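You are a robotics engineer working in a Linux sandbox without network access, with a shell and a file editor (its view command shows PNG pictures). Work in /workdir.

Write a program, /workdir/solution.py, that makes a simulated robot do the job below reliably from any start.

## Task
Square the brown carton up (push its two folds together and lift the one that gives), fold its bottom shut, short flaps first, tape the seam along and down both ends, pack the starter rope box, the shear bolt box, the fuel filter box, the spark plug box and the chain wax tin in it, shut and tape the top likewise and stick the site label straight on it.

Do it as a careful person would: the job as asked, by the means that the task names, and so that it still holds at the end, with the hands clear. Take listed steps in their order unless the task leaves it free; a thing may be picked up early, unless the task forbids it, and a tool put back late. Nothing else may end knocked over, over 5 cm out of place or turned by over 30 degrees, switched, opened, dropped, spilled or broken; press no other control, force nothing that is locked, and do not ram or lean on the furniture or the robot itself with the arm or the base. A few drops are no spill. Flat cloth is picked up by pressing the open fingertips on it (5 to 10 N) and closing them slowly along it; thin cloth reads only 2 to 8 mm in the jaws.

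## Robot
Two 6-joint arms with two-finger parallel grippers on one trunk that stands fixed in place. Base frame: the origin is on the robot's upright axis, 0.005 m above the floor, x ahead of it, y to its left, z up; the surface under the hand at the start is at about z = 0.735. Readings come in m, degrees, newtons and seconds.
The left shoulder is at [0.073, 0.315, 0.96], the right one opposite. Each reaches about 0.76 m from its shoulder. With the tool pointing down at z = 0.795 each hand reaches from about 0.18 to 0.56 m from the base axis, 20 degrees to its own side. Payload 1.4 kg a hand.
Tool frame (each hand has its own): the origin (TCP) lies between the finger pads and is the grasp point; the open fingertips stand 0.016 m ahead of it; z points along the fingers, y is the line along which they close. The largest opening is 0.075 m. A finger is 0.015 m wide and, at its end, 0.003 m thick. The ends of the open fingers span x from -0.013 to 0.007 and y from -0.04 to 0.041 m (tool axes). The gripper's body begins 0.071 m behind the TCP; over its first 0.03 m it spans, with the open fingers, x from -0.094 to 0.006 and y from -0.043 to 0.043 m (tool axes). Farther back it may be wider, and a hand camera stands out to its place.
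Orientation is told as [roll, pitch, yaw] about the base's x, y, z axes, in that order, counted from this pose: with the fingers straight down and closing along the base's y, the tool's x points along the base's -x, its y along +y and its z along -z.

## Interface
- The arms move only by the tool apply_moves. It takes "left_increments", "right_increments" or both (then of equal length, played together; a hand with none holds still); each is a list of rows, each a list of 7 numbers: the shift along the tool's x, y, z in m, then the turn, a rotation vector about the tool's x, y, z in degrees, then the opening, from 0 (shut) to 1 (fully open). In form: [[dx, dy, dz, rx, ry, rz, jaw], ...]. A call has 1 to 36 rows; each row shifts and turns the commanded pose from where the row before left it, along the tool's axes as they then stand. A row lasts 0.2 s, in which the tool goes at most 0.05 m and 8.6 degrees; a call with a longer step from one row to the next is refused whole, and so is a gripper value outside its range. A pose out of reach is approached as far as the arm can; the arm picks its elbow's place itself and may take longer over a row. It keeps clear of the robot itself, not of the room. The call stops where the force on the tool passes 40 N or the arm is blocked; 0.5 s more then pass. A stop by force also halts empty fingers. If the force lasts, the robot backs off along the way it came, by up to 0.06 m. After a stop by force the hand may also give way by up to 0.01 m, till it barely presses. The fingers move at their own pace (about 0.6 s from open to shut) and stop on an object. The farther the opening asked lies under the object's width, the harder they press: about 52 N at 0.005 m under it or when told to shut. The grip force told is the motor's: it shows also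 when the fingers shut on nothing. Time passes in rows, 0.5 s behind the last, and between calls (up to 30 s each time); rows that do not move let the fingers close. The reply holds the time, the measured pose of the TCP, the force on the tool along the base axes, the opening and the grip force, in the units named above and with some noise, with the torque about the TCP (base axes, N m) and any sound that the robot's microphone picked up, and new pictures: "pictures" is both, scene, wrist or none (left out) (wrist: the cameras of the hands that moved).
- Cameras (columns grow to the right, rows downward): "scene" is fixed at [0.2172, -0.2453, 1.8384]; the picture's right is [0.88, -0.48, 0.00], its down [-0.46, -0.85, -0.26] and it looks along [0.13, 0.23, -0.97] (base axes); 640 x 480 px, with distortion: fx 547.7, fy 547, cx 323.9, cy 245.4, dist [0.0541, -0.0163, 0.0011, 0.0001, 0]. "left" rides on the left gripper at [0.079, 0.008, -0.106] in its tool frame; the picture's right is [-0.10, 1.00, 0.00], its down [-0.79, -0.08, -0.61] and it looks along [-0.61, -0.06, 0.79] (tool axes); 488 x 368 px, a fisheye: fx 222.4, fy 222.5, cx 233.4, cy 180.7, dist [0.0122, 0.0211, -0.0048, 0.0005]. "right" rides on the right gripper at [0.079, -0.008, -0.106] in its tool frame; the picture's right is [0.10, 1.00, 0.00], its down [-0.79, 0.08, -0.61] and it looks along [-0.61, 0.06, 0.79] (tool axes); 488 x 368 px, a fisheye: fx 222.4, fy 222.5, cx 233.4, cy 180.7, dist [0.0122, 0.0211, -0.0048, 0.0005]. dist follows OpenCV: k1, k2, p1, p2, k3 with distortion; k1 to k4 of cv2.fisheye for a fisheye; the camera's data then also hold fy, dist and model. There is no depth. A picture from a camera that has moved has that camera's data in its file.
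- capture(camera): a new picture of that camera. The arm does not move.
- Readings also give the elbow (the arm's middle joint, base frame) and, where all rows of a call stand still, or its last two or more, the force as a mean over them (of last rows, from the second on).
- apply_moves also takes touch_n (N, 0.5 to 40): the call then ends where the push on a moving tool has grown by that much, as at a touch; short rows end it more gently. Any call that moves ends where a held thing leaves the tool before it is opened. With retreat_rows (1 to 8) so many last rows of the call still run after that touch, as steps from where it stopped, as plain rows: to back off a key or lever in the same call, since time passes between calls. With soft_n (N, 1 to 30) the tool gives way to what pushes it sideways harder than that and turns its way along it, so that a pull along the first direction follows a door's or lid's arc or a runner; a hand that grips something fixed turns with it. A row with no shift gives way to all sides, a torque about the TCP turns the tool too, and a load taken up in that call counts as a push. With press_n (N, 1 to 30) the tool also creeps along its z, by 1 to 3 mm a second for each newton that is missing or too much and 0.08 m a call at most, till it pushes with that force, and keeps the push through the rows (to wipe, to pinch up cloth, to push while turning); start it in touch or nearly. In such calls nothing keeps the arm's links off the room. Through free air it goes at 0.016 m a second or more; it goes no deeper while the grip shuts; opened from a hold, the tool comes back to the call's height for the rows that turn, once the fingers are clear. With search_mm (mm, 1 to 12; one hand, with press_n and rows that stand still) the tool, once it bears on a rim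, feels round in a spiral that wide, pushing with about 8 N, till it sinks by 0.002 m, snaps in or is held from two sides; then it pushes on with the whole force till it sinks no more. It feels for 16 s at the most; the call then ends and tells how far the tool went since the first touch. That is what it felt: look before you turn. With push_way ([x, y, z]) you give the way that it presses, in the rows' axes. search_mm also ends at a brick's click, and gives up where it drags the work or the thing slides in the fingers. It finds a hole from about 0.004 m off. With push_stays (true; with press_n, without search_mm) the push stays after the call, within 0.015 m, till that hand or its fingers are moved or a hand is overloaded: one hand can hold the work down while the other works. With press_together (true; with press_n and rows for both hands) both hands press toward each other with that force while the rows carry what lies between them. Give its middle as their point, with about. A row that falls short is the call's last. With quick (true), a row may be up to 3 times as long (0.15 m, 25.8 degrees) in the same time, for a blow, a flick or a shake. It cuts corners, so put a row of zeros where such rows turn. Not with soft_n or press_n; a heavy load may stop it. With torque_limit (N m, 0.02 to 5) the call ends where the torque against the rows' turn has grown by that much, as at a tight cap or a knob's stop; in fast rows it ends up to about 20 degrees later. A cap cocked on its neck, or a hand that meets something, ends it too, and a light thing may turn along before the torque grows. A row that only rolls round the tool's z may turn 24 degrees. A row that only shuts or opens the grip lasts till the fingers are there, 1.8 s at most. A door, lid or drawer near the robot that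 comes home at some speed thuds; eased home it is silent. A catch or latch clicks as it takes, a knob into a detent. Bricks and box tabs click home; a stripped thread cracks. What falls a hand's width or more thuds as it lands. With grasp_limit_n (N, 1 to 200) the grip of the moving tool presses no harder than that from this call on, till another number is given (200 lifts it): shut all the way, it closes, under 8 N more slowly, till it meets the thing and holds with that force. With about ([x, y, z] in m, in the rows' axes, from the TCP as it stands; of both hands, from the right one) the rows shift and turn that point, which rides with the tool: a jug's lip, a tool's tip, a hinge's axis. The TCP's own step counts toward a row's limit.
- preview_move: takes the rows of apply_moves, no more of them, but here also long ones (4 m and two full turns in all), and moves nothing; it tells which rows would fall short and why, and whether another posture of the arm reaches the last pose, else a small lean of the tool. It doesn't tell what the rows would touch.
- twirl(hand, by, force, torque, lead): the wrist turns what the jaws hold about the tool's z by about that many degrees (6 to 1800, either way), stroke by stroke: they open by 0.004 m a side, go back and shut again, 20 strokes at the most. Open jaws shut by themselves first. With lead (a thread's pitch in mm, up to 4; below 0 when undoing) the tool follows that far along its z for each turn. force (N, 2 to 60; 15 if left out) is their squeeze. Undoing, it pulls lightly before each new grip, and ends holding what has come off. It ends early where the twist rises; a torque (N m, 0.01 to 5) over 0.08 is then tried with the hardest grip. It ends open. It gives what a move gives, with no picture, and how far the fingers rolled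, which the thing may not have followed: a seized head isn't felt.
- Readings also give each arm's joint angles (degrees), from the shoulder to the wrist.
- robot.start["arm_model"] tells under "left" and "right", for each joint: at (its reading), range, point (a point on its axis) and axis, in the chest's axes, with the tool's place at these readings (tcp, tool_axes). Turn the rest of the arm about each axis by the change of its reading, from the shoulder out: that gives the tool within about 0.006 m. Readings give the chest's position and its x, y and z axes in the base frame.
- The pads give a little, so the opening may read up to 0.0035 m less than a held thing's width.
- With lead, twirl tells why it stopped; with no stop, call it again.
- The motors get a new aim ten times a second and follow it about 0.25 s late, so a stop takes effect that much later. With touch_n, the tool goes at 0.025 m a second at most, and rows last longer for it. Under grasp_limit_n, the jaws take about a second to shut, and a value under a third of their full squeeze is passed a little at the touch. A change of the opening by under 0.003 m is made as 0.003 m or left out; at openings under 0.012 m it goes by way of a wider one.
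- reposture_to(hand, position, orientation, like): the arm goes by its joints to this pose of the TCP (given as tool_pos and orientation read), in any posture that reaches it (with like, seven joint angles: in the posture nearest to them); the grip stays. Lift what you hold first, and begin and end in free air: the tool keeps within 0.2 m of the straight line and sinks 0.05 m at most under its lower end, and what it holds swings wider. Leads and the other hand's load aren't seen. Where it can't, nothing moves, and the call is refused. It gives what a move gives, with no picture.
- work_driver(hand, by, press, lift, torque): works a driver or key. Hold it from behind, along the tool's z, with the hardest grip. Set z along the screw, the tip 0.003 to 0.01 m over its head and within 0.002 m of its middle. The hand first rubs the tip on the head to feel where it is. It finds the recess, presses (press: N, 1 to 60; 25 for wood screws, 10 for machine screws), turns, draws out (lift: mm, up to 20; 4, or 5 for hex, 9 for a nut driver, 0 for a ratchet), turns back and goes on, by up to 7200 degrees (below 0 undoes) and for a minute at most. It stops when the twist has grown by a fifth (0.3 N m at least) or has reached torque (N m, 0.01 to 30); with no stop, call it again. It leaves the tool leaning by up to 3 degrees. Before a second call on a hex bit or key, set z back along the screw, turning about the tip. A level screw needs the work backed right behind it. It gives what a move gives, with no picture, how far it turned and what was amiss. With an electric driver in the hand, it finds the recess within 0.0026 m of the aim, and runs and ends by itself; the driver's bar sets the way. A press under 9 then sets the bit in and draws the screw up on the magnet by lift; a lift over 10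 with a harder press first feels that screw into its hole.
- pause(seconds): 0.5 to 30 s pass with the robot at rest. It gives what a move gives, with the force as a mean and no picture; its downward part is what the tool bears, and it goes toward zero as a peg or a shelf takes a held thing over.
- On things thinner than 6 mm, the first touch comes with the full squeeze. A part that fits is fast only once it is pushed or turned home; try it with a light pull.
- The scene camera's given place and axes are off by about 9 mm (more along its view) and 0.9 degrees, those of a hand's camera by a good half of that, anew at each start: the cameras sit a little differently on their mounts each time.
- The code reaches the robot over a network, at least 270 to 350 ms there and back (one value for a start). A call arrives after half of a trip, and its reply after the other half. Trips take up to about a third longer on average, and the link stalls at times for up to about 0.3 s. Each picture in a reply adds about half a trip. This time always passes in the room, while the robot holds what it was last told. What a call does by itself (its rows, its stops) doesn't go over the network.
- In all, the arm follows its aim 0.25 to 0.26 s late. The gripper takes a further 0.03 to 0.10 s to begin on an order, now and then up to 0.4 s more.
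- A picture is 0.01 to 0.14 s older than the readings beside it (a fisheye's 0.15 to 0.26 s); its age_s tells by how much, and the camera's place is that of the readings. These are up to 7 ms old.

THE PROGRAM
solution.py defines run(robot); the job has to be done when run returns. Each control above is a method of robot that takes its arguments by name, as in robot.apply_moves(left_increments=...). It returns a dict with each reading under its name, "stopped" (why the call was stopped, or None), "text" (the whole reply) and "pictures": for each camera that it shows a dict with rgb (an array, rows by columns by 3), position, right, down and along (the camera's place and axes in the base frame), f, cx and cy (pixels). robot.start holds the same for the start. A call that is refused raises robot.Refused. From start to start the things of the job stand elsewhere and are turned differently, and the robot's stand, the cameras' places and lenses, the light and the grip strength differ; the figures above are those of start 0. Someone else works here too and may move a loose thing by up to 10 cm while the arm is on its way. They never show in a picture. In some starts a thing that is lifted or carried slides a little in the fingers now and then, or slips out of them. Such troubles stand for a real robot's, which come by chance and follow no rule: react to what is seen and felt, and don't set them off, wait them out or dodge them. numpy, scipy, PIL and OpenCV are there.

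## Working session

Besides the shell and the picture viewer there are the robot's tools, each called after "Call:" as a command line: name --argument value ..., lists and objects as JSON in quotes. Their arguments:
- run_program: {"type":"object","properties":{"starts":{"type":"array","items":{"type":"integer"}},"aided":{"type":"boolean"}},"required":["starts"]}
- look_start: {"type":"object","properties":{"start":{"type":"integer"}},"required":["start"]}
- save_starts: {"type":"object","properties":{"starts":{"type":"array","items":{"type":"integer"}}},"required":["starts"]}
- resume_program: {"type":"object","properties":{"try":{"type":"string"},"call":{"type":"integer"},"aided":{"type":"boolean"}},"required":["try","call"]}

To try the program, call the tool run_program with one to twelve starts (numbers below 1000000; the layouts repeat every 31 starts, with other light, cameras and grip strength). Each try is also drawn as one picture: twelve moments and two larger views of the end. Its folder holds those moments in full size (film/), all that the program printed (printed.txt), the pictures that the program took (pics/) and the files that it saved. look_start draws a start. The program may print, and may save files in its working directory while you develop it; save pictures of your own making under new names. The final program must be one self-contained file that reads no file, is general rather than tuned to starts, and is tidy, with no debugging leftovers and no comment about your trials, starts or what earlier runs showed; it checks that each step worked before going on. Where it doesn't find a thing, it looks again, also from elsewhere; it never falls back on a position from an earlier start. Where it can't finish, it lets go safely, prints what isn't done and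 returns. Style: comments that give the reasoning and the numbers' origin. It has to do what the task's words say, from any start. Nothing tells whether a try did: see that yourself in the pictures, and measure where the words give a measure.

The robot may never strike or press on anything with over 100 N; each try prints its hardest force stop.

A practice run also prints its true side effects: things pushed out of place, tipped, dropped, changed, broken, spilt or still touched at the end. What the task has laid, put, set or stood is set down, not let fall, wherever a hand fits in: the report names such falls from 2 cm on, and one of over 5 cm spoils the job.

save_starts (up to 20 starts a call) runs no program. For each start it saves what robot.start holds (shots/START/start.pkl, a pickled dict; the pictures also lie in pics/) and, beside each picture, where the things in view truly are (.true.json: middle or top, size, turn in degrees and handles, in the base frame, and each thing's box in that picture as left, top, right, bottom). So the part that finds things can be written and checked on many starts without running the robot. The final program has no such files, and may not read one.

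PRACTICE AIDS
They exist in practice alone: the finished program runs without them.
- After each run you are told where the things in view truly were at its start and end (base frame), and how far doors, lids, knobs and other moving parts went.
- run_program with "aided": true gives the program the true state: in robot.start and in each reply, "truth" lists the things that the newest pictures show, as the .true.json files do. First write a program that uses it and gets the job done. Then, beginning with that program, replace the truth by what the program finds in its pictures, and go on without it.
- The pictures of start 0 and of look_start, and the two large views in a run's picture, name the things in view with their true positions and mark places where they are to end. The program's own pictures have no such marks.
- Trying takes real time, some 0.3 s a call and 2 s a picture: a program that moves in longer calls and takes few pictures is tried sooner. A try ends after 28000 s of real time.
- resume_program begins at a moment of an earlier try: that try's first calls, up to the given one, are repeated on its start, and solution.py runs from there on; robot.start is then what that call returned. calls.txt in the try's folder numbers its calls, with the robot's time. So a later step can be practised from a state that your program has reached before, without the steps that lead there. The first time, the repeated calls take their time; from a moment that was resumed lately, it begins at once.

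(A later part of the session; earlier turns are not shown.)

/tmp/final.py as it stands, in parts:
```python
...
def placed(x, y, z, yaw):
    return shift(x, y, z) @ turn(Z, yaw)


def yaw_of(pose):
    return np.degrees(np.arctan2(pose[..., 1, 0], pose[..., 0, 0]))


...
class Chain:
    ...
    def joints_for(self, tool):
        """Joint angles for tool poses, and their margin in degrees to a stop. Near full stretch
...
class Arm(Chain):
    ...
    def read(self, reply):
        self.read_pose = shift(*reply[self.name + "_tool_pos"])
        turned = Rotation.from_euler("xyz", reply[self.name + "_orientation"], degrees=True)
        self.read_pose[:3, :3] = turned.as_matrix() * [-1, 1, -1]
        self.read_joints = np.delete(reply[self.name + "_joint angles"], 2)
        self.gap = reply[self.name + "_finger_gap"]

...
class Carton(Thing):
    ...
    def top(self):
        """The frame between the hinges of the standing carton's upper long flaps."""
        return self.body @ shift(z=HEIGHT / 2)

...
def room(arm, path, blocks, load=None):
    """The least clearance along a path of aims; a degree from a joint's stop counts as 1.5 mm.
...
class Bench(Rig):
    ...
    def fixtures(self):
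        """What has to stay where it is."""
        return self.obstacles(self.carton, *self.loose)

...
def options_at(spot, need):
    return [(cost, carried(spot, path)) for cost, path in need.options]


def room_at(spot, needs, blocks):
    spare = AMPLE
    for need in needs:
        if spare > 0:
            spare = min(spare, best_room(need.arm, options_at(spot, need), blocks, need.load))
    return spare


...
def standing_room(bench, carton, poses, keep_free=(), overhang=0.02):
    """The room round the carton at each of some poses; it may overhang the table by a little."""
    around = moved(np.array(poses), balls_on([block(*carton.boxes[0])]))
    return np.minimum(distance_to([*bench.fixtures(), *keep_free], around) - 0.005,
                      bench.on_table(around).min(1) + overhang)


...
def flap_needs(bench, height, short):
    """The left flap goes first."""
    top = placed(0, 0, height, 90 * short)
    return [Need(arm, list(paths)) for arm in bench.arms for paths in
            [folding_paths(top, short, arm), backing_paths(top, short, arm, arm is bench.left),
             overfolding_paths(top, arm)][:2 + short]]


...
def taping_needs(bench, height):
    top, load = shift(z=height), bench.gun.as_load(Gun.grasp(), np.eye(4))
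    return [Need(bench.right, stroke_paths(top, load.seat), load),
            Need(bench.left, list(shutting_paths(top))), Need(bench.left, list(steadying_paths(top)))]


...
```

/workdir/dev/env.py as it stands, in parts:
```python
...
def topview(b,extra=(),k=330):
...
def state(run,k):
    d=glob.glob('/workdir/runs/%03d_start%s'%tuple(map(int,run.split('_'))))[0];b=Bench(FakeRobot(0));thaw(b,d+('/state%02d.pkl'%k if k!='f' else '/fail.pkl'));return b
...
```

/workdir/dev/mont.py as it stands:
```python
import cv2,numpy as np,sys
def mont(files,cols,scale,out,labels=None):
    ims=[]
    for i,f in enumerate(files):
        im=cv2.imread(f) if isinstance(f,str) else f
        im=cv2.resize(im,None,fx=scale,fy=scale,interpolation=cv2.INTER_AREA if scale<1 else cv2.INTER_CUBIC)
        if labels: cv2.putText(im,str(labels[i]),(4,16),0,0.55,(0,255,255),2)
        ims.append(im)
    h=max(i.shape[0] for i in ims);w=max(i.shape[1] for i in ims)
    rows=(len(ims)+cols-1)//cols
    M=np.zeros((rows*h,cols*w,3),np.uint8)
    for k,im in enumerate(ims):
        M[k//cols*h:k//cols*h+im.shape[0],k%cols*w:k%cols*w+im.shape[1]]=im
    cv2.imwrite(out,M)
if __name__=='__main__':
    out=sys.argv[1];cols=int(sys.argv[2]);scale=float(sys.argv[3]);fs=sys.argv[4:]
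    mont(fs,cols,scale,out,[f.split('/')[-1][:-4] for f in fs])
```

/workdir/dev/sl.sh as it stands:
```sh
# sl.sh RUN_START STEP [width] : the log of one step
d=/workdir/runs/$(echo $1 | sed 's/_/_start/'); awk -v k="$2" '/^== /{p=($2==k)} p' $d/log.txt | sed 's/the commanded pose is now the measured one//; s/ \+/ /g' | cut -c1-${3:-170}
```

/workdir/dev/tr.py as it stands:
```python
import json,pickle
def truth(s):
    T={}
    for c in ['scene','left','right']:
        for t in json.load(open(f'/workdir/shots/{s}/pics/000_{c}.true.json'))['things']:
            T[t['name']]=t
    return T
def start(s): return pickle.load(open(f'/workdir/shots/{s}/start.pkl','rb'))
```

Call:
run_program --starts '[162,163,164,165,166,167,168,169,170,171,172,173]' --aided true

```text
start 162: the program ran to its end; ended at 1258 s after 373 calls; force stops 0; side effects: none; picture: runs/151_start162/film.png
truly, at the start (base frame, m): brown carton middle [0.478, -0.014, 0.74], turned -99.0 degrees; starter rope box middle [0.599, 0.325, 0.75], turned -32.0 degrees; brown carton inside top [0.433, -0.007, 0.816], turned -99.0 degrees; shear bolt box middle [0.437, 0.295, 0.753], turned -82.0 degrees; fuel filter box middle [0.459, 0.157, 0.757], turned 83.0 degrees; spark plug box middle [0.372, 0.16, 0.751], turned -161.0 degrees; chain wax tin middle [0.293, -0.494, 0.755], turned 180.0 degrees; site label middle [0.616, 0.181, 0.813], turned -99.0 degrees; brown carton back bottom flap middle [0.366, -0.148, 0.749], turned to 0.0 degrees (shut 90.0, open 0.0); brown carton front bottom flap middle [0.39, 0.0, 0.74], turned to 0.0 degrees (shut 90.0, open 0.0); brown carton left bottom flap middle [0.399, 0.034, 0.746], turned to 0.0 degrees (shut 90.0, open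 0.0); brown carton back wall middle [0.453, -0.162, 0.749], turned to 178.0 degrees (shut 90.0, open 0.0); brown carton left wall middle [0.483, 0.021, 0.746], turned to 2.0 degrees (shut 90.0, open 0.0); brown carton back top flap middle [0.541, -0.176, 0.749], turned to 0.0 degrees (shut 90.0, open 0.0); brown carton front top flap middle [0.565, -0.028, 0.74], turned to 0.0 degrees (shut 90.0, open 0.0); brown carton left top flap middle [0.567, 0.007, 0.746], turned to 0.0 degrees (shut 90.0, open 0.0)
truly, at the end (base frame, m): brown carton middle [0.419, 0.05, 0.79], turned 26.0 degrees; site label middle [0.456, 0.02, 0.843], turned -64.0 degrees; red tape gun middle [0.437, -0.381, 0.767], turned -2.0 degrees
truly, parts that move: brown carton back bottom flap turns from 90 (shut) to 0 (open) degrees: 0 at the start, -6 to 90.5 on the way, 90 at the end; brown carton front bottom flap turns from 90 (shut) to 0 (open) degrees: 0 at the start, -1.5 to 90.5 on the way, 90 at the end; brown carton left bottom flap turns from 90 (shut) to 0 (open) degrees: 0 at the start, 0 to 162.3 on the way, 89.7 at the end; brown carton back wall turns from 90 (shut) to 0 (open) degrees: 178 at the start, 45 to 178 on the way, 87.8 at the end; brown carton left wall turns from 90 (shut) to 0 (open) degrees: 2 at the start, 2 to 135 on the way, 92.2 at the end; brown carton back top flap turns from 90 (shut) to 0 (open) degrees: 0 at the start, -1.6 to 90.5 on the way, 90.4 at the end; brown carton front top flap turns from 90 (shut) to 0 (open) degrees: 0 at the start, -1.3 to 90.5 on the way, 90.4 at the end; brown carton left top flap turns from 90 (shut) to 0 (open) degrees: 0 at the start, -1.1 to 162.8 on the way, 97.1 at the end
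Once more, since the tape has not run from end to end in one piece.

start 163: the program ran to its end; ended at 1206 s after 353 calls; force stops 0; side effects: none; picture: runs/151_start163/film.png
truly, at the start (base frame, m): brown carton middle [0.477, -0.003, 0.735], turned -114.0 degrees; starter rope box middle [0.444, 0.215, 0.745], turned 88.0 degrees; brown carton inside top [0.436, 0.014, 0.812], turned -114.0 degrees; shear bolt box middle [0.32, 0.206, 0.748], turned 39.0 degrees; fuel filter box middle [0.397, 0.314, 0.752], turned -21.0 degrees; spark plug box middle [0.322, 0.073, 0.746], turned -94.0 degrees; chain wax tin middle [0.414, -0.569, 0.751], turned -140.0 degrees; site label middle [0.584, 0.201, 0.809], turned -77.0 degrees; brown carton back bottom flap middle [0.335, -0.105, 0.744], turned to 0.0 degrees (shut 90.0, open 0.0); brown carton back wall middle [0.417, -0.141, 0.744], turned to 178.0 degrees (shut 90.0, open 0.0); brown carton back top flap middle [0.498, -0.176, 0.744], turned to 0.0 degrees (shut 90.0, open 0.0); brown carton left bottom flap middle [0.413, 0.063, 0.742], turned to 0.0 degrees (shut 90.0, open 0.0); brown carton front bottom flap middle [0.395, 0.032, 0.735], turned to 0.0 degrees (shut 90.0, open 0.0); red tape gun middle [0.392, -0.367, 0.762], turned -5.0 degrees; brown carton left wall middle [0.491, 0.029, 0.742], turned to 2.0 degrees (shut 90.0, open 0.0); brown carton front top flap middle [0.558, -0.039, 0.735], turned to 0.0 degrees (shut 90.0, open 0.0)
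truly, at the end (base frame, m): brown carton middle [0.404, 0.024, 0.786], turned 28.0 degrees; site label middle [0.456, -0.002, 0.838], turned -63.0 degrees; red tape gun middle [0.404, -0.367, 0.762], turned -4.0 degrees
truly, parts that move: brown carton back bottom flap turns from 90 (shut) to 0 (open) degrees: 0 at the start, -4.3 to 90.7 on the way, 90 at the end; brown carton back wall turns from 90 (shut) to 0 (open) degrees: 178 at the start, 45 to 178 on the way, 88.8 at the end; brown carton back top flap turns from 90 (shut) to 0 (open) degrees: 0 at the start, -1.4 to 90.4 on the way, 90.2 at the end; brown carton left bottom flap turns from 90 (shut) to 0 (open) degrees: 0 at the start, 0 to 161.5 on the way, 89.7 at the end; brown carton front bottom flap turns from 90 (shut) to 0 (open) degrees: 0 at the start, -1.5 to 90.7 on the way, 90 at the end; brown carton left wall turns from 90 (shut) to 0 (open) degrees: 2 at the start, 2 to 135 on the way, 91.2 at the end; brown carton front top flap turns from 90 (shut) to 0 (open) degrees: 0 at the start, 0 to 90.4 on the way, 90.3 at the end; brown carton right wall turns from 90 (shut) to 0 (open) degrees: 2 at the start, 2 to 135 on the way, 91.2 at the end

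start 164: the program ran to its end; ended at 1298 s after 394 calls; force stops 0; side effects: none; picture: runs/151_start164/film.png
truly, at the start (base frame, m): brown carton middle [0.425, -0.078, 0.747], turned -67.0 degrees; starter rope box middle [0.667, 0.333, 0.757], turned -86.0 degrees; brown carton inside top [0.384, -0.096, 0.823], turned -67.0 degrees; shear bolt box middle [0.435, 0.279, 0.76], turned -81.0 degrees; fuel filter box middle [0.534, 0.159, 0.764], turned 98.0 degrees; spark plug box middle [0.409, 0.148, 0.758], turned -103.0 degrees; chain wax tin middle [0.571, -0.555, 0.762], turned 37.0 degrees; site label middle [0.642, 0.148, 0.82], turned -95.0 degrees; brown carton back bottom flap middle [0.403, -0.251, 0.756], turned to 0.0 degrees (shut 90.0, open 0.0); brown carton front bottom flap middle [0.344, -0.113, 0.747], turned to 0.0 degrees (shut 90.0, open 0.0); brown carton left bottom flap middle [0.333, -0.079, 0.753], turned to 0.0 degrees (shut 90.0, open 0.0); brown carton back wall middle [0.484, -0.216, 0.756], turned to 178.0 degrees (shut 90.0, open 0.0); brown carton left wall middle [0.412, -0.046, 0.753], turned to 2.0 degrees (shut 90.0, open 0.0); brown carton back top flap middle [0.566, -0.181, 0.756], turned to 0.0 degrees (shut 90.0, open 0.0); brown carton front top flap middle [0.507, -0.043, 0.747], turned to 0.0 degrees (shut 90.0, open 0.0); brown carton left top flap middle [0.49, -0.012, 0.753], turned to 0.0 degrees (shut 90.0, open 0.0)
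truly, at the end (base frame, m): brown carton middle [0.427, 0.005, 0.797], turned 15.0 degrees; site label middle [0.477, -0.03, 0.85], turned -76.0 degrees; red tape gun middle [0.489, -0.384, 0.774], turned -12.0 degrees
truly, parts that move: brown carton back bottom flap turns from 90 (shut) to 0 (open) degrees: 0 at the start, -6.7 to 90.8 on the way, 90 at the end; brown carton front bottom flap turns from 90 (shut) to 0 (open) degrees: 0 at the start, -1.5 to 90.8 on the way, 90 at the end; brown carton left bottom flap turns from 90 (shut) to 0 (open) degrees: 0 at the start, 0 to 160.5 on the way, 89.7 at the end; brown carton back wall turns from 90 (shut) to 0 (open) degrees: 178 at the start, 45 to 178 on the way, 89.9 at the end; brown carton left wall turns from 90 (shut) to 0 (open) degrees: 2 at the start, 2 to 135 on the way, 90.1 at the end; brown carton back top flap turns from 90 (shut) to 0 (open) degrees: 0 at the start, -1.5 to 90.7 on the way, 90.6 at the end; brown carton front top flap turns from 90 (shut) to 0 (open) degrees: 0 at the start, -0.8 to 90.7 on the way, 90.7 at the end; brown carton left top flap turns from 90 (shut) to 0 (open) degrees: 0 at the start, 0 to 159.5 on the way, 95.3 at the end
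Once more, since there is no room to take the starter rope box.

start 165: the program ran to its end; ended at 1211 s after 362 calls; force stops 0; side effects: none; picture: runs/151_start165/film.png
truly, at the start (base frame, m): brown carton middle [0.426, 0.021, 0.743], turned -101.0 degrees; starter rope box middle [0.487, 0.37, 0.753], turned -33.0 degrees; brown carton inside top [0.382, 0.029, 0.819], turned -101.0 degrees; shear bolt box middle [0.371, 0.429, 0.756], turned -177.0 degrees; fuel filter box middle [0.416, 0.199, 0.76], turned 159.0 degrees; spark plug box middle [0.403, 0.295, 0.754], turned 174.0 degrees; chain wax tin middle [0.207, -0.452, 0.758], turned 79.0 degrees; site label middle [0.569, 0.213, 0.816], turned -101.0 degrees; brown carton back bottom flap middle [0.311, -0.11, 0.752], turned to 0.0 degrees (shut 90.0, open 0.0); brown carton front bottom flap middle [0.339, 0.037, 0.743], turned to 0.0 degrees (shut 90.0, open 0.0); brown carton back wall middle [0.398, -0.127, 0.752], turned to 178.0 degrees (shut 90.0, open 0.0); brown carton left bottom flap middle [0.349, 0.071, 0.749], turned to 0.0 degrees (shut 90.0, open 0.0); brown carton left wall middle [0.432, 0.055, 0.749], turned to 2.0 degrees (shut 90.0, open 0.0); brown carton back top flap middle [0.486, -0.143, 0.752], turned to 0.0 degrees (shut 90.0, open 0.0); brown carton front top flap middle [0.513, 0.004, 0.743], turned to 0.0 degrees (shut 90.0, open 0.0); brown carton left top flap middle [0.516, 0.039, 0.749], turned to 0.0 degrees (shut 90.0, open 0.0)
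truly, at the end (base frame, m): brown carton middle [0.423, 0.03, 0.793], turned 15.0 degrees; site label middle [0.468, -0.005, 0.846], turned -76.0 degrees; red tape gun middle [0.394, -0.346, 0.77], turned -4.0 degrees
truly, parts that move: brown carton back bottom flap turns from 90 (shut) to 0 (open) degrees: 0 at the start, -7 to 90.5 on the way, 90 at the end; brown carton front bottom flap turns from 90 (shut) to 0 (open) degrees: 0 at the start, -1.5 to 90.5 on the way, 90 at the end; brown carton back wall turns from 90 (shut) to 0 (open) degrees: 178 at the start, 45 to 178 on the way, 87.7 at the end; brown carton left bottom flap turns from 90 (shut) to 0 (open) degrees: 0 at the start, 0 to 161.5 on the way, 89.7 at the end; brown carton left wall turns from 90 (shut) to 0 (open) degrees: 2 at the start, 2 to 135 on the way, 92.3 at the end; brown carton back top flap turns from 90 (shut) to 0 (open) degrees: 0 at the start, -1.4 to 90.5 on the way, 90.3 at the end; brown carton front top flap turns from 90 (shut) to 0 (open) degrees: 0 at the start, -0.7 to 90.5 on the way, 90.4 at the end; brown carton left top flap turns from 90 (shut) to 0 (open) degrees: 0 at the start, -1.5 to 159.9 on the way, 95.2 at the end
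Once more, since the carton does not stay square.

start 166: the program ran to its end; ended at 1136 s after 342 calls; force stops 0; side effects: none; picture: runs/151_start166/film.png
truly, at the start (base frame, m): brown carton middle [0.377, 0.217, 0.739], turned -79.0 degrees; starter rope box middle [0.419, 0.606, 0.749], turned 15.0 degrees; brown carton inside top [0.333, 0.209, 0.816], turned -79.0 degrees; shear bolt box middle [0.243, 0.533, 0.752], turned -125.0 degrees; fuel filter box middle [0.424, 0.437, 0.756], turned -138.0 degrees; spark plug box middle [0.307, 0.438, 0.75], turned -81.0 degrees; chain wax tin middle [0.606, -0.359, 0.755], turned 6.0 degrees; site label middle [0.561, 0.429, 0.813], turned -74.0 degrees; brown carton back bottom flap middle [0.318, 0.053, 0.748], turned to 0.0 degrees (shut 90.0, open 0.0); brown carton back wall middle [0.405, 0.07, 0.748], turned to 178.0 degrees (shut 90.0, open 0.0); brown carton front bottom flap middle [0.29, 0.2, 0.739], turned to 0.0 degrees (shut 90.0, open 0.0); brown carton left bottom flap middle [0.287, 0.236, 0.746], turned to 0.0 degrees (shut 90.0, open 0.0); brown carton back top flap middle [0.493, 0.087, 0.748], turned to 0.0 degrees (shut 90.0, open 0.0); brown carton left wall middle [0.37, 0.252, 0.746], turned to 2.0 degrees (shut 90.0, open 0.0); brown carton left top flap middle [0.453, 0.268, 0.746], turned to 0.0 degrees (shut 90.0, open 0.0); label feeder middle [0.586, 0.436, 0.775], turned -74.0 degrees
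truly, at the end (base frame, m): site label middle [0.448, 0.07, 0.842], turned -62.0 degrees; label feeder middle [0.585, 0.436, 0.775], turned -74.0 degrees
truly, parts that move: brown carton back bottom flap turns from 90 (shut) to 0 (open) degrees: 0 at the start, -4.9 to 90.6 on the way, 90 at the end; brown carton back wall turns from 90 (shut) to 0 (open) degrees: 178 at the start, 45 to 178 on the way, 88.9 at the end; brown carton front bottom flap turns from 90 (shut) to 0 (open) degrees: 0 at the start, -1.5 to 90.7 on the way, 90 at the end; brown carton left bottom flap turns from 90 (shut) to 0 (open) degrees: 0 at the start, 0 to 158.8 on the way, 91 at the end; brown carton back top flap turns from 90 (shut) to 0 (open) degrees: 0 at the start, -0.9 to 90.6 on the way, 90.5 at the end; brown carton left wall turns from 90 (shut) to 0 (open) degrees: 2 at the start, 2 to 135 on the way, 91.1 at the end; brown carton left top flap turns from 90 (shut) to 0 (open) degrees: 0 at the start, -0.1 to 155.4 on the way, 94.5 at the end; brown carton front top flap turns from 90 (shut) to 0 (open) degrees: 0 at the start, 0 to 90.6 on the way, 90.5 at the end

start 167: the program ran to its end; ended at 1225 s after 358 calls; force stops 0; side effects: none; picture: runs/151_start167/film.png
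truly, at the start (base frame, m): brown carton middle [0.482, 0.042, 0.733], turned -79.0 degrees; starter rope box middle [0.415, 0.433, 0.744], turned -138.0 degrees; brown carton inside top [0.438, 0.033, 0.81], turned -79.0 degrees; shear bolt box middle [0.319, 0.295, 0.747], turned -115.0 degrees; fuel filter box middle [0.458, 0.204, 0.751], turned 147.0 degrees; spark plug box middle [0.337, 0.201, 0.745], turned 58.0 degrees; chain wax tin middle [0.509, -0.464, 0.749], turned -122.0 degrees; site label middle [0.542, 0.274, 0.807], turned -79.0 degrees; red tape gun middle [0.578, -0.314, 0.761], turned 17.0 degrees; brown carton right bottom flap middle [0.436, -0.156, 0.736], turned to -0.0 degrees (shut 90.0, open 0.0); brown carton back bottom flap middle [0.425, -0.122, 0.742], turned to 0.0 degrees (shut 90.0, open 0.0); brown carton right wall middle [0.519, -0.139, 0.736], turned to 2.0 degrees (shut 90.0, open 0.0); brown carton back wall middle [0.512, -0.105, 0.742], turned to 178.0 degrees (shut 90.0, open 0.0); digging cup tooth middle [0.199, 0.971, 0.747], turned -75.0 degrees
truly, at the end (base frame, m): brown carton middle [0.476, -0.065, 0.784], turned -154.0 degrees; site label middle [0.463, 0.049, 0.836], turned -65.0 degrees
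truly, parts that move: brown carton right bottom flap turns from 90 (shut) to 0 (open) degrees: -0 at the start, -0.4 to 161.9 on the way, 89.7 at the end; brown carton back bottom flap turns from 90 (shut) to 0 (open) degrees: 0 at the start, -5.6 to 90.7 on the way, 90 at the end; brown carton right wall turns from 90 (shut) to 0 (open) degrees: 2 at the start, 2 to 135 on the way, 90.9 at the end; brown carton back wall turns from 90 (shut) to 0 (open) degrees: 178 at the start, 45 to 178 on the way, 89.1 at the end; brown carton left wall turns from 90 (shut) to 0 (open) degrees: 2 at the start, 2 to 135 on the way, 90.9 at the end; brown carton left bottom flap turns from 90 (shut) to 0 (open) degrees: 0 at the start, 0 to 163.1 on the way, 89.7 at the end; brown carton left top flap turns from 90 (shut) to 0 (open) degrees: 0 at the start, 0 to 162.9 on the way, 97.3 at the end; brown carton front bottom flap turns from 90 (shut) to 0 (open) degrees: 0 at the start, -1.5 to 90.8 on the way, 90 at the end
Once more, since a move ended early (stopped in row 7 (right hand): the held thing left the tool; the commanded pose is now the measured one).

start 168: the program ran to its end; ended at 1327 s after 395 calls; force stops 0; side effects: none; picture: runs/151_start168/film.png
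truly, at the start (base frame, m): brown carton middle [0.48, -0.114, 0.735], turned -84.0 degrees; starter rope box middle [0.614, 0.073, 0.746], turned 46.0 degrees; brown carton inside top [0.436, -0.118, 0.812], turned -84.0 degrees; shear bolt box middle [0.616, 0.177, 0.749], turned -107.0 degrees; fuel filter box middle [0.731, 0.265, 0.753], turned 164.0 degrees; spark plug box middle [0.484, 0.085, 0.747], turned -55.0 degrees; chain wax tin middle [0.34, -0.551, 0.751], turned -76.0 degrees; site label middle [0.742, 0.076, 0.809], turned -78.0 degrees; brown carton back bottom flap middle [0.407, -0.272, 0.745], turned to 0.0 degrees (shut 90.0, open 0.0); brown carton front bottom flap middle [0.392, -0.123, 0.735], turned to 0.0 degrees (shut 90.0, open 0.0); brown carton left bottom flap middle [0.392, -0.088, 0.742], turned to 0.0 degrees (shut 90.0, open 0.0); brown carton back wall middle [0.495, -0.263, 0.745], turned to 178.0 degrees (shut 90.0, open 0.0); brown carton left wall middle [0.477, -0.079, 0.742], turned to 2.0 degrees (shut 90.0, open 0.0); brown carton back top flap middle [0.584, -0.254, 0.745], turned to 0.0 degrees (shut 90.0, open 0.0); brown carton front top flap middle [0.568, -0.105, 0.735], turned to 0.0 degrees (shut 90.0, open 0.0); brown carton left top flap middle [0.561, -0.07, 0.742], turned to 0.0 degrees (shut 90.0, open 0.0)
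truly, at the end (base frame, m): brown carton middle [0.516, -0.225, 0.786], turned -172.0 degrees; site label middle [0.511, -0.122, 0.838], turned -84.0 degrees; red tape gun middle [0.584, -0.522, 0.763], turned -19.0 degrees
truly, parts that move: brown carton back bottom flap turns from 90 (shut) to 0 (open) degrees: 0 at the start, -6.8 to 90.5 on the way, 90 at the end; brown carton front bottom flap turns from 90 (shut) to 0 (open) degrees: 0 at the start, -1.5 to 90.5 on the way, 90 at the end; brown carton left bottom flap turns from 90 (shut) to 0 (open) degrees: 0 at the start, 0 to 159.7 on the way, 89.7 at the end; brown carton back wall turns from 90 (shut) to 0 (open) degrees: 178 at the start, 45 to 178 on the way, 87.9 at the end; brown carton left wall turns from 90 (shut) to 0 (open) degrees: 2 at the start, 2 to 135 on the way, 92.1 at the end; brown carton back top flap turns from 90 (shut) to 0 (open) degrees: 0 at the start, -0.6 to 90.5 on the way, 90.4 at the end; brown carton front top flap turns from 90 (shut) to 0 (open) degrees: 0 at the start, 0 to 90.4 on the way, 90.3 at the end; brown carton left top flap turns from 90 (shut) to 0 (open) degrees: 0 at the start, 0 to 159.8 on the way, 95.4 at the end

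start 169: the program ran to its end; ended at 1719 s after 594 calls; force stops 0; side effects: none; picture: runs/151_start169/film.png
truly, at the start (base frame, m): brown carton middle [0.451, 0.227, 0.737], turned -67.0 degrees; starter rope box middle [0.409, 0.528, 0.747], turned -15.0 degrees; brown carton inside top [0.41, 0.209, 0.813], turned -67.0 degrees; shear bolt box middle [0.283, 0.592, 0.75], turned -103.0 degrees; fuel filter box middle [0.647, 0.272, 0.754], turned -122.0 degrees; spark plug box middle [0.365, 0.397, 0.748], turned 110.0 degrees; chain wax tin middle [0.546, -0.352, 0.752], turned 127.0 degrees; site label middle [0.54, 0.498, 0.81], turned -67.0 degrees; brown carton back bottom flap middle [0.429, 0.054, 0.746], turned to 0.0 degrees (shut 90.0, open 0.0); brown carton front bottom flap middle [0.369, 0.192, 0.737], turned to 0.0 degrees (shut 90.0, open 0.0); brown carton left bottom flap middle [0.359, 0.225, 0.743], turned to 0.0 degrees (shut 90.0, open 0.0); brown carton left wall middle [0.437, 0.259, 0.743], turned to 2.0 degrees (shut 90.0, open 0.0); brown carton back wall middle [0.51, 0.089, 0.746], turned to 178.0 degrees (shut 90.0, open 0.0); brown carton left top flap middle [0.515, 0.293, 0.743], turned to 0.0 degrees (shut 90.0, open 0.0); label feeder middle [0.564, 0.509, 0.772], turned -67.0 degrees; brown carton front top flap middle [0.532, 0.262, 0.737], turned to 0.0 degrees (shut 90.0, open 0.0)
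truly, at the end (base frame, m): brown carton middle [0.442, 0.121, 0.787], turned 26.0 degrees; shear bolt box middle [0.493, 0.013, 0.779], turned 26.0 degrees; fuel filter box middle [0.445, 0.098, 0.759], turned -155.0 degrees; chain wax tin middle [0.476, 0.064, 0.789], turned -147.0 degrees; site label middle [0.54, 0.498, 0.81], turned -67.0 degrees; brown carton front top flap middle [0.442, 0.121, 0.876], turned to 0.5 degrees (shut 90.0, open 0.0); brown carton back top flap middle [0.505, -0.02, 0.876], turned to -0.2 degrees (shut 90.0, open 0.0); brown carton left top flap middle [0.407, 0.018, 0.834], turned to 90.5 degrees (shut 90.0, open 0.0); brown carton right top flap middle [0.539, 0.084, 0.829], turned to 97.8 degrees (shut 90.0, open 0.0); brown carton left wall middle [0.372, 0.002, 0.787], turned to 91.7 degrees (shut 90.0, open 0.0); brown carton back wall middle [0.504, -0.019, 0.787], turned to 88.3 degrees (shut 90.0, open 0.0); brown carton right wall middle [0.574, 0.099, 0.787], turned to 91.7 degrees (shut 90.0, open 0.0); brown carton left bottom flap middle [0.407, 0.018, 0.74], turned to 89.7 degrees (shut 90.0, open 0.0); brown carton right bottom flap middle [0.539, 0.084, 0.741], turned to 90.6 degrees (shut 90.0, open 0.0); red tape gun middle [0.659, -0.39, 0.764], turned 26.0 degrees
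truly, parts that move: brown carton back bottom flap turns from 90 (shut) to 0 (open) degrees: 0 at the start, -6.2 to 90.5 on the way, 89.9 at the end; brown carton front bottom flap turns from 90 (shut) to 0 (open) degrees: 0 at the start, -1.5 to 90.5 on the way, 89.9 at the end; brown carton left bottom flap turns from 90 (shut) to 0 (open) degrees: 0 at the start, 0 to 159.5 on the way, 89.7 at the end; brown carton left wall turns from 90 (shut) to 0 (open) degrees: 2 at the start, 2 to 135 on the way, 91.7 at the end; brown carton back wall turns from 90 (shut) to 0 (open) degrees: 178 at the start, 45 to 178 on the way, 88.3 at the end; brown carton left top flap turns from 90 (shut) to 0 (open) degrees: 0 at the start, 0 to 152.1 on the way, 90.5 at the end; brown carton front top flap turns from 90 (shut) to 0 (open) degrees: 0 at the start, -1 to 2 on the way, 0.5 at the end; brown carton back top flap turns from 90 (shut) to 0 (open) degrees: 0 at the start, -0.5 to 1 on the way, -0.2 at the end
Once more, since the spark plug box is not where the hands expect it.
Once more, since the left arm finds no free way.
Once more, since the carton does not get to where the hands can work at it.
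Once more, since the carton does not get to where the hands can work at it.
Once more, since the carton does not get to where the hands can work at it.
Once more, since the carton does not get to where the hands can work at it.
Once more, since the carton does not get to where the hands can work at it.
FAIL the carton does not get to where the hands can work at it

start 170: the program ran to its end; ended at 1238 s after 371 calls; force stops 0; side effects: none; picture: runs/151_start170/film.png
truly, at the start (base frame, m): brown carton middle [0.444, 0.006, 0.751], turned -90.0 degrees; starter rope box middle [0.311, 0.406, 0.761], turned -1.0 degrees; brown carton inside top [0.399, 0.006, 0.828], turned -90.0 degrees; shear bolt box middle [0.491, 0.366, 0.764], turned -61.0 degrees; fuel filter box middle [0.382, 0.215, 0.768], turned -123.0 degrees; spark plug box middle [0.28, 0.161, 0.762], turned -91.0 degrees; chain wax tin middle [0.332, -0.509, 0.767], turned 132.0 degrees; site label middle [0.55, 0.22, 0.825], turned -90.0 degrees; red tape gun middle [0.466, -0.363, 0.778], turned 6.0 degrees; brown carton left bottom flap middle [0.359, 0.041, 0.758], turned to 0.0 degrees (shut 90.0, open 0.0); brown carton right bottom flap middle [0.358, -0.179, 0.754], turned to -0.0 degrees (shut 90.0, open 0.0); brown carton left wall middle [0.444, 0.041, 0.758], turned to 2.0 degrees (shut 90.0, open 0.0); brown carton back bottom flap middle [0.355, -0.144, 0.76], turned to 0.0 degrees (shut 90.0, open 0.0); label feeder middle [0.576, 0.22, 0.787], turned -90.0 degrees; brown carton front bottom flap middle [0.355, 0.006, 0.751], turned to 0.0 degrees (shut 90.0, open 0.0); brown carton back wall middle [0.443, -0.144, 0.76], turned to 178.0 degrees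 (shut 90.0, open 0.0)
truly, at the end (base frame, m): brown carton middle [0.423, 0.026, 0.802], turned 13.0 degrees; site label middle [0.468, -0.011, 0.854], turned -77.0 degrees; red tape gun middle [0.463, -0.363, 0.778], turned 5.0 degrees
truly, parts that move: brown carton left bottom flap turns from 90 (shut) to 0 (open) degrees: 0 at the start, 0 to 160 on the way, 89.7 at the end; brown carton right bottom flap turns from 90 (shut) to 0 (open) degrees: -0 at the start, -0 to 162.1 on the way, 93.4 at the end; brown carton left wall turns from 90 (shut) to 0 (open) degrees: 2 at the start, 2 to 135 on the way, 91.5 at the end; brown carton back bottom flap turns from 90 (shut) to 0 (open) degrees: 0 at the start, -6.6 to 90.5 on the way, 90 at the end; brown carton front bottom flap turns from 90 (shut) to 0 (open) degrees: 0 at the start, -1.5 to 90.7 on the way, 90 at the end; brown carton back wall turns from 90 (shut) to 0 (open) degrees: 178 at the start, 45 to 178 on the way, 88.5 at the end; brown carton back top flap turns from 90 (shut) to 0 (open) degrees: 0 at the start, -0.8 to 90.6 on the way, 90.5 at the end; brown carton left top flap turns from 90 (shut) to 0 (open) degrees: 0 at the start, -1 to 161.2 on the way, 96.2 at the end
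Once more, since a move ended early (stopped in row 7 (left hand): the held thing left the tool; the commanded pose is now the measured one).

start 171: the program ran to its end; ended at 1226 s after 384 calls; force stops 0; side effects: none; picture: runs/151_start171/film.png
truly, at the start (base frame, m): brown carton middle [0.497, 0.008, 0.742], turned -94.0 degrees; starter rope box middle [0.668, 0.324, 0.752], turned 161.0 degrees; brown carton inside top [0.453, 0.011, 0.818], turned -94.0 degrees; shear bolt box middle [0.466, 0.366, 0.755], turned 62.0 degrees; fuel filter box middle [0.513, 0.233, 0.759], turned 7.0 degrees; spark plug box middle [0.43, 0.241, 0.753], turned -104.0 degrees; chain wax tin middle [0.47, -0.524, 0.757], turned 138.0 degrees; site label middle [0.653, 0.2, 0.815], turned -113.0 degrees; brown carton back bottom flap middle [0.399, -0.135, 0.751], turned to 0.0 degrees (shut 90.0, open 0.0); brown carton front bottom flap middle [0.408, 0.014, 0.742], turned to 0.0 degrees (shut 90.0, open 0.0); brown carton right bottom flap middle [0.4, -0.171, 0.744], turned to -0.0 degrees (shut 90.0, open 0.0); brown carton left bottom flap middle [0.415, 0.049, 0.748], turned to 0.0 degrees (shut 90.0, open 0.0); brown carton back wall middle [0.487, -0.141, 0.751], turned to 178.0 degrees (shut 90.0, open 0.0); brown carton right wall middle [0.485, -0.176, 0.744], turned to 2.0 degrees (shut 90.0, open 0.0); brown carton left wall middle [0.499, 0.043, 0.748], turned to 2.0 degrees (shut 90.0, open 0.0); brown carton back top flap middle [0.576, -0.147, 0.751], turned to 0.0 degrees (shut 90.0, open 0.0)
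truly, at the end (base frame, m): brown carton middle [0.462, -0.028, 0.792], turned 8.0 degrees; site label middle [0.489, -0.072, 0.845], turned -83.0 degrees; red tape gun middle [0.502, -0.36, 0.769], turned 2.0 degrees
truly, parts that move: brown carton back bottom flap turns from 90 (shut) to 0 (open) degrees: 0 at the start, -6.1 to 90.4 on the way, 90 at the end; brown carton front bottom flap turns from 90 (shut) to 0 (open) degrees: 0 at the start, -1.5 to 90.5 on the way, 90 at the end; brown carton right bottom flap turns from 90 (shut) to 0 (open) degrees: -0 at the start, -0 to 159.6 on the way, 89.7 at the end; brown carton left bottom flap turns from 90 (shut) to 0 (open) degrees: 0 at the start, 0 to 157.2 on the way, 89.7 at the end; brown carton back wall turns from 90 (shut) to 0 (open) degrees: 178 at the start, 45 to 178 on the way, 87.7 at the end; brown carton right wall turns from 90 (shut) to 0 (open) degrees: 2 at the start, 2 to 135 on the way, 92.3 at the end; brown carton left wall turns from 90 (shut) to 0 (open) degrees: 2 at the start, 2 to 135 on the way, 92.3 at the end; brown carton back top flap turns from 90 (shut) to 0 (open) degrees: 0 at the start, -1.4 to 90.5 on the way, 90.3 at the end
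Once more, since a move ended early (stopped in row 5 (left hand): the held thing left the tool; the commanded pose is now the measured one).

start 172: the program ran to its end; ended at 1314 s after 396 calls; force stops 0; side effects: none; picture: runs/151_start172/film.png
truly, at the start (base frame, m): brown carton middle [0.386, 0.044, 0.74], turned -58.0 degrees; starter rope box middle [0.351, 0.402, 0.75], turned 107.0 degrees; brown carton inside top [0.348, 0.02, 0.816], turned -58.0 degrees; shear bolt box middle [0.248, 0.402, 0.753], turned 173.0 degrees; fuel filter box middle [0.374, 0.268, 0.757], turned -139.0 degrees; spark plug box middle [0.559, 0.404, 0.751], turned 85.0 degrees; chain wax tin middle [0.591, -0.493, 0.755], turned -145.0 degrees; site label middle [0.516, 0.252, 0.813], turned -85.0 degrees; brown carton left bottom flap middle [0.295, 0.028, 0.746], turned to 0.0 degrees (shut 90.0, open 0.0); brown carton front bottom flap middle [0.311, -0.003, 0.74], turned to 0.0 degrees (shut 90.0, open 0.0); brown carton left wall middle [0.367, 0.074, 0.746], turned to 2.0 degrees (shut 90.0, open 0.0); brown carton back bottom flap middle [0.391, -0.13, 0.749], turned to 0.0 degrees (shut 90.0, open 0.0); brown carton left top flap middle [0.439, 0.119, 0.746], turned to 0.0 degrees (shut 90.0, open 0.0); brown carton back wall middle [0.466, -0.082, 0.749], turned to 178.0 degrees (shut 90.0, open 0.0); label feeder middle [0.541, 0.254, 0.775], turned -85.0 degrees; brown carton front top flap middle [0.461, 0.092, 0.74], turned to 0.0 degrees (shut 90.0, open 0.0)
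truly, at the end (base frame, m): brown carton middle [0.459, -0.141, 0.79], turned -166.0 degrees; site label middle [0.47, -0.026, 0.843], turned -77.0 degrees
truly, parts that move: brown carton left bottom flap turns from 90 (shut) to 0 (open) degrees: 0 at the start, 0 to 162.8 on the way, 89.7 at the end; brown carton front bottom flap turns from 90 (shut) to 0 (open) degrees: 0 at the start, -1.5 to 90.8 on the way, 90 at the end; brown carton left wall turns from 90 (shut) to 0 (open) degrees: 2 at the start, 2 to 135 on the way, 91.1 at the end; brown carton back bottom flap turns from 90 (shut) to 0 (open) degrees: 0 at the start, -11.9 to 90.8 on the way, 90 at the end; brown carton left top flap turns from 90 (shut) to 0 (open) degrees: 0 at the start, 0 to 162.4 on the way, 96.7 at the end; brown carton back wall turns from 90 (shut) to 0 (open) degrees: 178 at the start, 45 to 178 on the way, 88.9 at the end; brown carton front top flap turns from 90 (shut) to 0 (open) degrees: 0 at the start, 0 to 90.6 on the way, 90.4 at the end; brown carton right wall turns from 90 (shut) to 0 (open) degrees: 2 at the start, 2 to 135 on the way, 91.1 at the end
Once more, since a move ended early (stopped in row 6 (right hand): the held thing left the tool; the commanded pose is now the measured one).
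Once more, since the tape has not caught on the carton.
Once more, since there is no room to run the tape gun.
Once more, since there is no room to run the tape gun.

start 173: the program ran to its end; ended at 1196 s after 357 calls; force stops 0; side effects: none; picture: runs/151_start173/film.png
truly, at the start (base frame, m): brown carton middle [0.49, -0.012, 0.733], turned -85.0 degrees; starter rope box middle [0.561, 0.432, 0.743], turned -79.0 degrees; brown carton inside top [0.445, -0.016, 0.81], turned -85.0 degrees; shear bolt box middle [0.567, 0.287, 0.746], turned -4.0 degrees; fuel filter box middle [0.536, 0.176, 0.75], turned -33.0 degrees; spark plug box middle [0.43, 0.26, 0.744], turned -112.0 degrees; chain wax tin middle [0.37, -0.476, 0.749], turned -65.0 degrees; site label middle [0.687, 0.193, 0.807], turned -103.0 degrees; red tape gun middle [0.574, -0.351, 0.76], turned -6.0 degrees; brown carton right bottom flap middle [0.421, -0.204, 0.736], turned to -0.0 degrees (shut 90.0, open 0.0); brown carton back bottom flap middle [0.414, -0.169, 0.742], turned to 0.0 degrees (shut 90.0, open 0.0); brown carton back wall middle [0.502, -0.161, 0.742], turned to 178.0 degrees (shut 90.0, open 0.0)
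truly, at the end (base frame, m): brown carton middle [0.453, 0.005, 0.784], turned 9.0 degrees; site label middle [0.48, -0.04, 0.836], turned -82.0 degrees; red tape gun middle [0.571, -0.349, 0.76], turned -6.0 degrees
truly, parts that move: brown carton right bottom flap turns from 90 (shut) to 0 (open) degrees: -0 at the start, -0.1 to 158.9 on the way, 89.7 at the end; brown carton back bottom flap turns from 90 (shut) to 0 (open) degrees: 0 at the start, -5.4 to 90.6 on the way, 90 at the end; brown carton back wall turns from 90 (shut) to 0 (open) degrees: 178 at the start, 45 to 178 on the way, 88.3 at the end; brown carton back top flap turns from 90 (shut) to 0 (open) degrees: 0 at the start, -0.5 to 90.4 on the way, 90.3 at the end; brown carton left bottom flap turns from 90 (shut) to 0 (open) degrees: 0 at the start, 0 to 161.1 on the way, 89.7 at the end; brown carton left wall turns from 90 (shut) to 0 (open) degrees: 2 at the start, 2 to 135 on the way, 91.7 at the end; brown carton front bottom flap turns from 90 (shut) to 0 (open) degrees: 0 at the start, -1.5 to 90.5 on the way, 90 at the end; brown carton left top flap turns from 90 (shut) to 0 (open) degrees: 0 at the start, 0 to 154.9 on the way, 92.3 at the end
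```

```bash
cd /workdir; sh dev/sl.sh 151_169 14 150 | head -40; grep -n "FAILED\|^==" runs/151_start169/log.txt | head -24 | cut -c1-120
```

```text
== 14 fold the top's long flaps #291 t=985 cpu=124
 spot [0.46 0.05] 24 0.003423 
 fit #294 carton [ 0.456 -0.049] [-71 89 1 95 3 100] m0.83 976 d[ 3 -5 0] fbf=90 ltf=90 lw=91 rtf=98 brown=[0.389, -0.068] 110
 > astride #295 t=1000 |l e[-1 -3 -4] 0d F[2 1 0] g0 |r e[ 0 1 -3] 0d F[-2 -1 0] g40 fbf=90 lbf=89 ltf=90 lw=91 rtf=98 brown=[0.389, -0.068] 110
 > pinched #297 t=1005 |l e[-1 -3 -4] 0d F[1 1 0] g0 |r e[ 1 2 -3] 1d F[-3 0 1] g2 fbf=90 lbf=89 ltf=90 lw=91 rtf=98 brown=[0.389, -0.068] 110
 fit #299 carton [0.46 0.055] [-154 88 3 95 3 117] m0.76 1403 d[0 7 1] fbf=90 ltf=90 lw=91 rtf=98 brown=[0.436, 0.122] 28
 spot [0.46 0.05] 24 0.003423 
 fit #302 carton [0.462 0.052] [-153 87 1 95 4 121] m0.90 1226 d[ 2 -2 2] fbf=90 lbf=89 ltf=90 lw=91 rtf=98 brown=[0.436, 0.122] 28
 > astride #303 t=1030 |l e[ 0 -2 -2] 0d F[1 1 2] g40 |r e[ 0 1 -2] 0d F[2 1 0] g40 fbf=90 lbf=89 ltf=90 lw=91 rtf=98 brown=[0.436, 0.122] 28
 > pinched #305 t=1034 |l e[-1 -1 -4] 1d F[1 0 2] g2 |r e[ 0 1 -2] 0d F[3 1 1] g40 fbf=90 lbf=89 ltf=90 lw=91 rtf=98 brown=[0.436, 0.122] 28
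 fit #307 carton [0.461 0.051] [-153 86 1 95 4 124] m0.89 1170 d[1 6 1] fbf=90 lbf=89 ltf=90 lw=91 rtf=98 brown=[0.436, 0.123] 27
 spot [0.46 0.05] 24 0.003423 
 fit #310 carton [0.463 0.053] [-153 86 1 95 4 123] m0.90 1206 d[1 1 0] fbf=90 lbf=89 ltf=90 lw=91 rtf=98 brown=[0.436, 0.123] 27
 > astride #311 t=1049 |l e[ 0 -2 -1] 0d F[0 0 2] g39 |r e[ 0 2 -1] 0d F[2 0 1] g40 fbf=90 lbf=89 ltf=90 lw=91 rtf=98 brown=[0.436, 0.123] 27
 > pinched #313 t=1053 |l e[ 0 0 -5] 1d F[0 0 1] g2 |r e[ 0 2 -1] 0d F[2 1 2] g40 fbf=90 lbf=89 ltf=90 lw=91 rtf=98 brown=[0.436, 0.123] 27
 fit #315 carton [0.463 0.054] [-154 86 0 95 5 130] m0.89 1201 d[3 2 2] fbf=90 lbf=89 ltf=90 lw=91 rtf=98 brown=[0.438, 0.125] 26
 spot [0.46 0.05] 24 0.003423 
 fit #318 carton [0.463 0.054] [-153 86 0 95 5 130] m0.93 1132 d[0 0 0] fbf=90 lbf=89 ltf=90 lw=91 rtf=98 brown=[0.438, 0.125] 26
 > astride #319 t=1068 |l e[ 1 -1 0] 0d F[-2 1 0] g40 |r e[ 0 0 -2] 0d F[-2 -2 -1] g40 fbf=90 lbf=89 ltf=90 lw=91 rtf=98 brown=[0.438, 0.125] 26
 > pinched #321 t=1072 |l e[ 0 1 -4] 0d F[ 0 -1 1] g2 |r e[ 0 0 -2] 0d F[-3 0 0] g40 fbf=90 lbf=89 ltf=90 lw=91 rtf=98 brown=[0.438, 0.125] 27
 fit #323 carton [0.463 0.053] [-153 86 0 95 5 130] m0.91 1153 d[4 5 2] fbf=90 lbf=89 ltf=90 lw=91 rtf=98 brown=[0.438, 0.124] 27
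 spot [0.46 0.05] 24 0.003423 
 fit #326 carton [0.462 0.054] [-153 86 0 95 5 130] m0.91 1287 d[0 1 0] fbf=90 lbf=89 ltf=90 lw=91 rtf=98 brown=[0.438, 0.124] 27
 > astride #327 t=1088 |l e[ 0 -3 -2] 0d F[-2 2 0] g40 |r e[ 0 1 -1] 1d F[0 0 0] g40 fbf=90 lbf=89 ltf=90 lw=91 rtf=98 brown=[0.438, 0.124] 27
 > pinched #329 t=1092 |l e[-1 -1 -5] 0d F[0 1 2] g2 |r e[ 0 1 -1] 1d F[0 1 1] g40 fbf=90 lbf=89 ltf=90 lw=91 rtf=98 brown=[0.438, 0.124] 27
 fit #331 carton [0.463 0.053] [-154 86 0 95 4 123] m0.90 1208 d[5 5 2] fbf=90 lbf=89 ltf=90 lw=91 rtf=98 brown=[0.438, 0.125] 26
 spot [0.46 0.05] 24 0.003423 
 fit #334 carton [0.463 0.054] [-154 86 0 95 4 125] m0.89 1203 d[0 1 0] fbf=90 lbf=89 ltf=90 lw=91 rtf=98 brown=[0.438, 0.125] 26
 > astride #335 t=1107 |l e[ 0 -3 -2] 0d F[ 0 -1 0] g40 |r e[ 0 1 -1] 1d F[1 0 1] g40 fbf=90 lbf=89 ltf=90 lw=91 rtf=98 brown=[0.438, 0.125] 26
 > pinched #337 t=1111 |l e[-1 -1 -5] 1d F[0 1 2] g2 |r e[ 0 1 -1] 1d F[0 0 1] g40 fbf=90 lbf=89 ltf=90 lw=91 rtf=98 brown=[0.439, 0.125] 26
 fit #339 carton [0.462 0.054] [-154 86 0 95 5 125] m0.88 1130 d[3 6 2] fbf=90 lbf=89 ltf=90 lw=91 rtf=97 brown=[0.439, 0.125] 26
 FAILED #339 the carton does not get to where the hands can work at it
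 spot [0.46 0.05] 24 0.003423 
 fit #344 carton [0.463 0.053] [-154 86 0 95 4 119] m0.87 1177 d[0 0 1] fbf=90 lbf=89 ltf=90 lw=91 rtf=97 brown=[0.439, 0.125] 26
 > astride #345 t=1129 |l e[ 1 -2 -2] 0d F[2 0 1] g40 |r e[-1 2 -1] 0d F[-2 -1 -1] g40 fbf=90 lbf=89 ltf=90 lw=91 rtf=97 brown=[0.439, 0.125] 26
 > pinched #347 t=1133 |l e[ 0 0 -4] 1d F[0 1 2] g2 |r e[-1 2 -1] 0d F[-3 -1 -1] g40 fbf=90 lbf=89 ltf=90 lw=91 rtf=97 brown=[0.439, 0.124] 26
 fit #349 carton [0.463 0.052] [-154 86 0 95 4 116] m0.87 1225 d[4 5 2] fbf=90 lbf=89 ltf=90 lw=91 rtf=97 brown=[0.439, 0.124] 26
 spot [0.46 0.05] 24 0.003423 
 fit #352 carton [0.464 0.052] [-154 86 -1 95 4 116] m0.90 1262 d[1 0 0] fbf=90 lbf=89 ltf=90 lw=91 rtf=97 brown=[0.439, 0.124] 26
 > astride #353 t=1148 |l e[ 2 -3 -2] 0d F[ 3 -2 1] g40 |r e[ 0 2 -1] 0d F[1 0 0] g40 fbf=90 lbf=89 ltf=90 lw=91 rtf=97 brown=[0.439, 0.124] 26
1:== 0 look round #0 t=0 cpu=0
2:== 1 square the carton up #18 t=47 cpu=11
8:  FAILED #20 the spark plug box is not where the hands expect it
21:== 2 stand it on end #54 t=157 cpu=23
23:  FAILED #55 the left arm finds no free way
30:== 3 fold the bottom's short flaps #68 t=226 cpu=54
43:== 4 fold the bottom's long flaps #89 t=311 cpu=58
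63:== 5 tape the bottom #121 t=422 cpu=66
85:== 6 lay the tape gun down #151 t=515 cpu=68
88:== 7 turn the carton over #155 t=528 cpu=69
100:== 8 pack the starter rope box #171 t=599 cpu=89
113:== 9 pack the shear bolt box #192 t=672 cpu=101
121:== 10 pack the fuel filter box #205 t=713 cpu=104
139:== 11 pack the spark plug box #236 t=795 cpu=112
147:== 12 pack the chain wax tin #249 t=832 cpu=114
160:== 13 fold the top's short flaps #270 t=899 cpu=121
173:== 14 fold the top's long flaps #291 t=985 cpu=124
204:  FAILED #339 the carton does not get to where the hands can work at it
235:  FAILED #389 the carton does not get to where the hands can work at it
266:  FAILED #439 the carton does not get to where the hands can work at it
299:  FAILED #491 the carton does not get to where the hands can work at it
330:  FAILED #541 the carton does not get to where the hands can work at it
361:  FAILED #591 the carton does not get to where the hands can work at it
```

```bash
cd /workdir && cat > /tmp/t4.py <<'E'
exec(open('/workdir/dev/env.py').read())
b=state('151_169',14);c=b.carton;h=c.top[2,3]
needs=taping_needs(b,h)+flap_needs(b,h,False);blocks=b.fixtures()
print('table',b.table[:2,3],yaw_of(b.table))
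def show(x,y,yaw):
    s=placed(x,y,0,yaw);print(x,y,yaw,'stand',standing_room(b,c,[s]).round(3),[round(room_at(s,[n],blocks),4) for n in needs])
for p in ((.46,.05,24),(.463,.053,26),(.45,.05,24),(.44,.05,24),(.44,.05,18),(.44,.025,18),(.44,0,12),(.45,0,12),(.46,0,12),(.48,0,18),(.48,-.05,12),(.5,-.1,6)): show(*p)
s=placed(.463,.053,0,26)
for n in needs:
    if room_at(s,[n],blocks)<=0:
        for cost,p in options_at(s,n): print(n.arm.name,n.arm.joints_for(np.array([a.pose for a in p]))[1].min().round(1),round(room(n.arm,p,blocks,n.load),4))
c.pose=s;cv2.imwrite('/workdir/v/a.png',topview(b))
E
python3 /tmp/t4.py; grep -h "spot\|^==" runs/151_start169/log.txt | sed -n 1,12p; for s in 14 45 76 107 138; do for d in runs/*_start$s; do grep -A1 "^== 14" $d/log.txt 2>/dev/null| grep spot | sed "s|^|$d|"; done; done
```

```text
table [0.655 0.199] 13.688825217297333
0.46 0.05 24 stand [0.017] [np.float64(0.0034), 0.015, 0.015, 0.015, 0.015, 0.015, 0.015]
0.463 0.053 26 stand [0.019] [-1.0, np.float64(0.0143), 0.015, 0.015, 0.015, 0.015, 0.015]
0.45 0.05 24 stand [0.007] [np.float64(0.0084), 0.015, 0.015, 0.015, 0.015, 0.015, 0.015]
0.44 0.05 24 stand [-0.002] [np.float64(0.0076), 0.015, 0.015, 0.015, 0.015, 0.015, 0.015]
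0.44 0.05 18 stand [0.004] [np.float64(0.0034), 0.015, 0.015, 0.015, 0.015, 0.015, 0.015]
0.44 0.025 18 stand [-0.002] [np.float64(0.0081), 0.015, 0.015, 0.015, 0.015, 0.015, np.float64(0.0143)]
0.44 0 12 stand [-0.004] [np.float64(0.0092), 0.015, 0.015, 0.015, 0.015, 0.015, 0.015]
0.45 0 12 stand [0.005] [np.float64(0.0099), 0.015, 0.015, 0.015, 0.015, 0.015, 0.015]
0.46 0 12 stand [0.015] [np.float64(0.0042), 0.015, 0.015, 0.015, 0.015, 0.015, 0.015]
0.48 0 18 stand [0.031] [np.float64(0.0096), 0.015, 0.015, 0.015, 0.015, 0.015, 0.015]
0.48 -0.05 12 stand [0.023] [np.float64(0.0126), 0.015, 0.015, 0.015, 0.015, 0.015, np.float64(0.0139)]
0.5 -0.1 6 stand [0.023] [np.float64(0.0143), 0.015, np.float64(0.0141), 0.015, 0.015, 0.015, 0.015]
right -24.4 -1.0
right -24.4 -1.0
right -12.7 -1.0
right -12.7 -1.0
right -2.1 -1.0
right -2.1 -1.0
== 0 look round #0 t=0 cpu=0
== 1 square the carton up #18 t=47 cpu=11
== 2 stand it on end #54 t=157 cpu=23
== 3 fold the bottom's short flaps #68 t=226 cpu=54
  spot [0.42  0.106] -71 0.008622 here
== 4 fold the bottom's long flaps #89 t=311 cpu=58
  spot [ 0.5 -0.1] 6 0.00986 
  spot [ 0.497 -0.096] 7 0.008832 here
== 5 tape the bottom #121 t=422 cpu=66
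== 6 lay the tape gun down #151 t=515 cpu=68
== 7 turn the carton over #155 t=528 cpu=69
  spot [ 0.495 -0.097] 4 0.015 here
runs/133_start45  spot [0.46 0.05] 24 0.0005128 
runs/137_start76  spot [ 0.48  -0.075] 12 0.01463 
runs/144_start107  spot [ 0.5   -0.075] 12 0.015 
runs/147_start138  spot [0.46 0.05] 24 0.004071 
```

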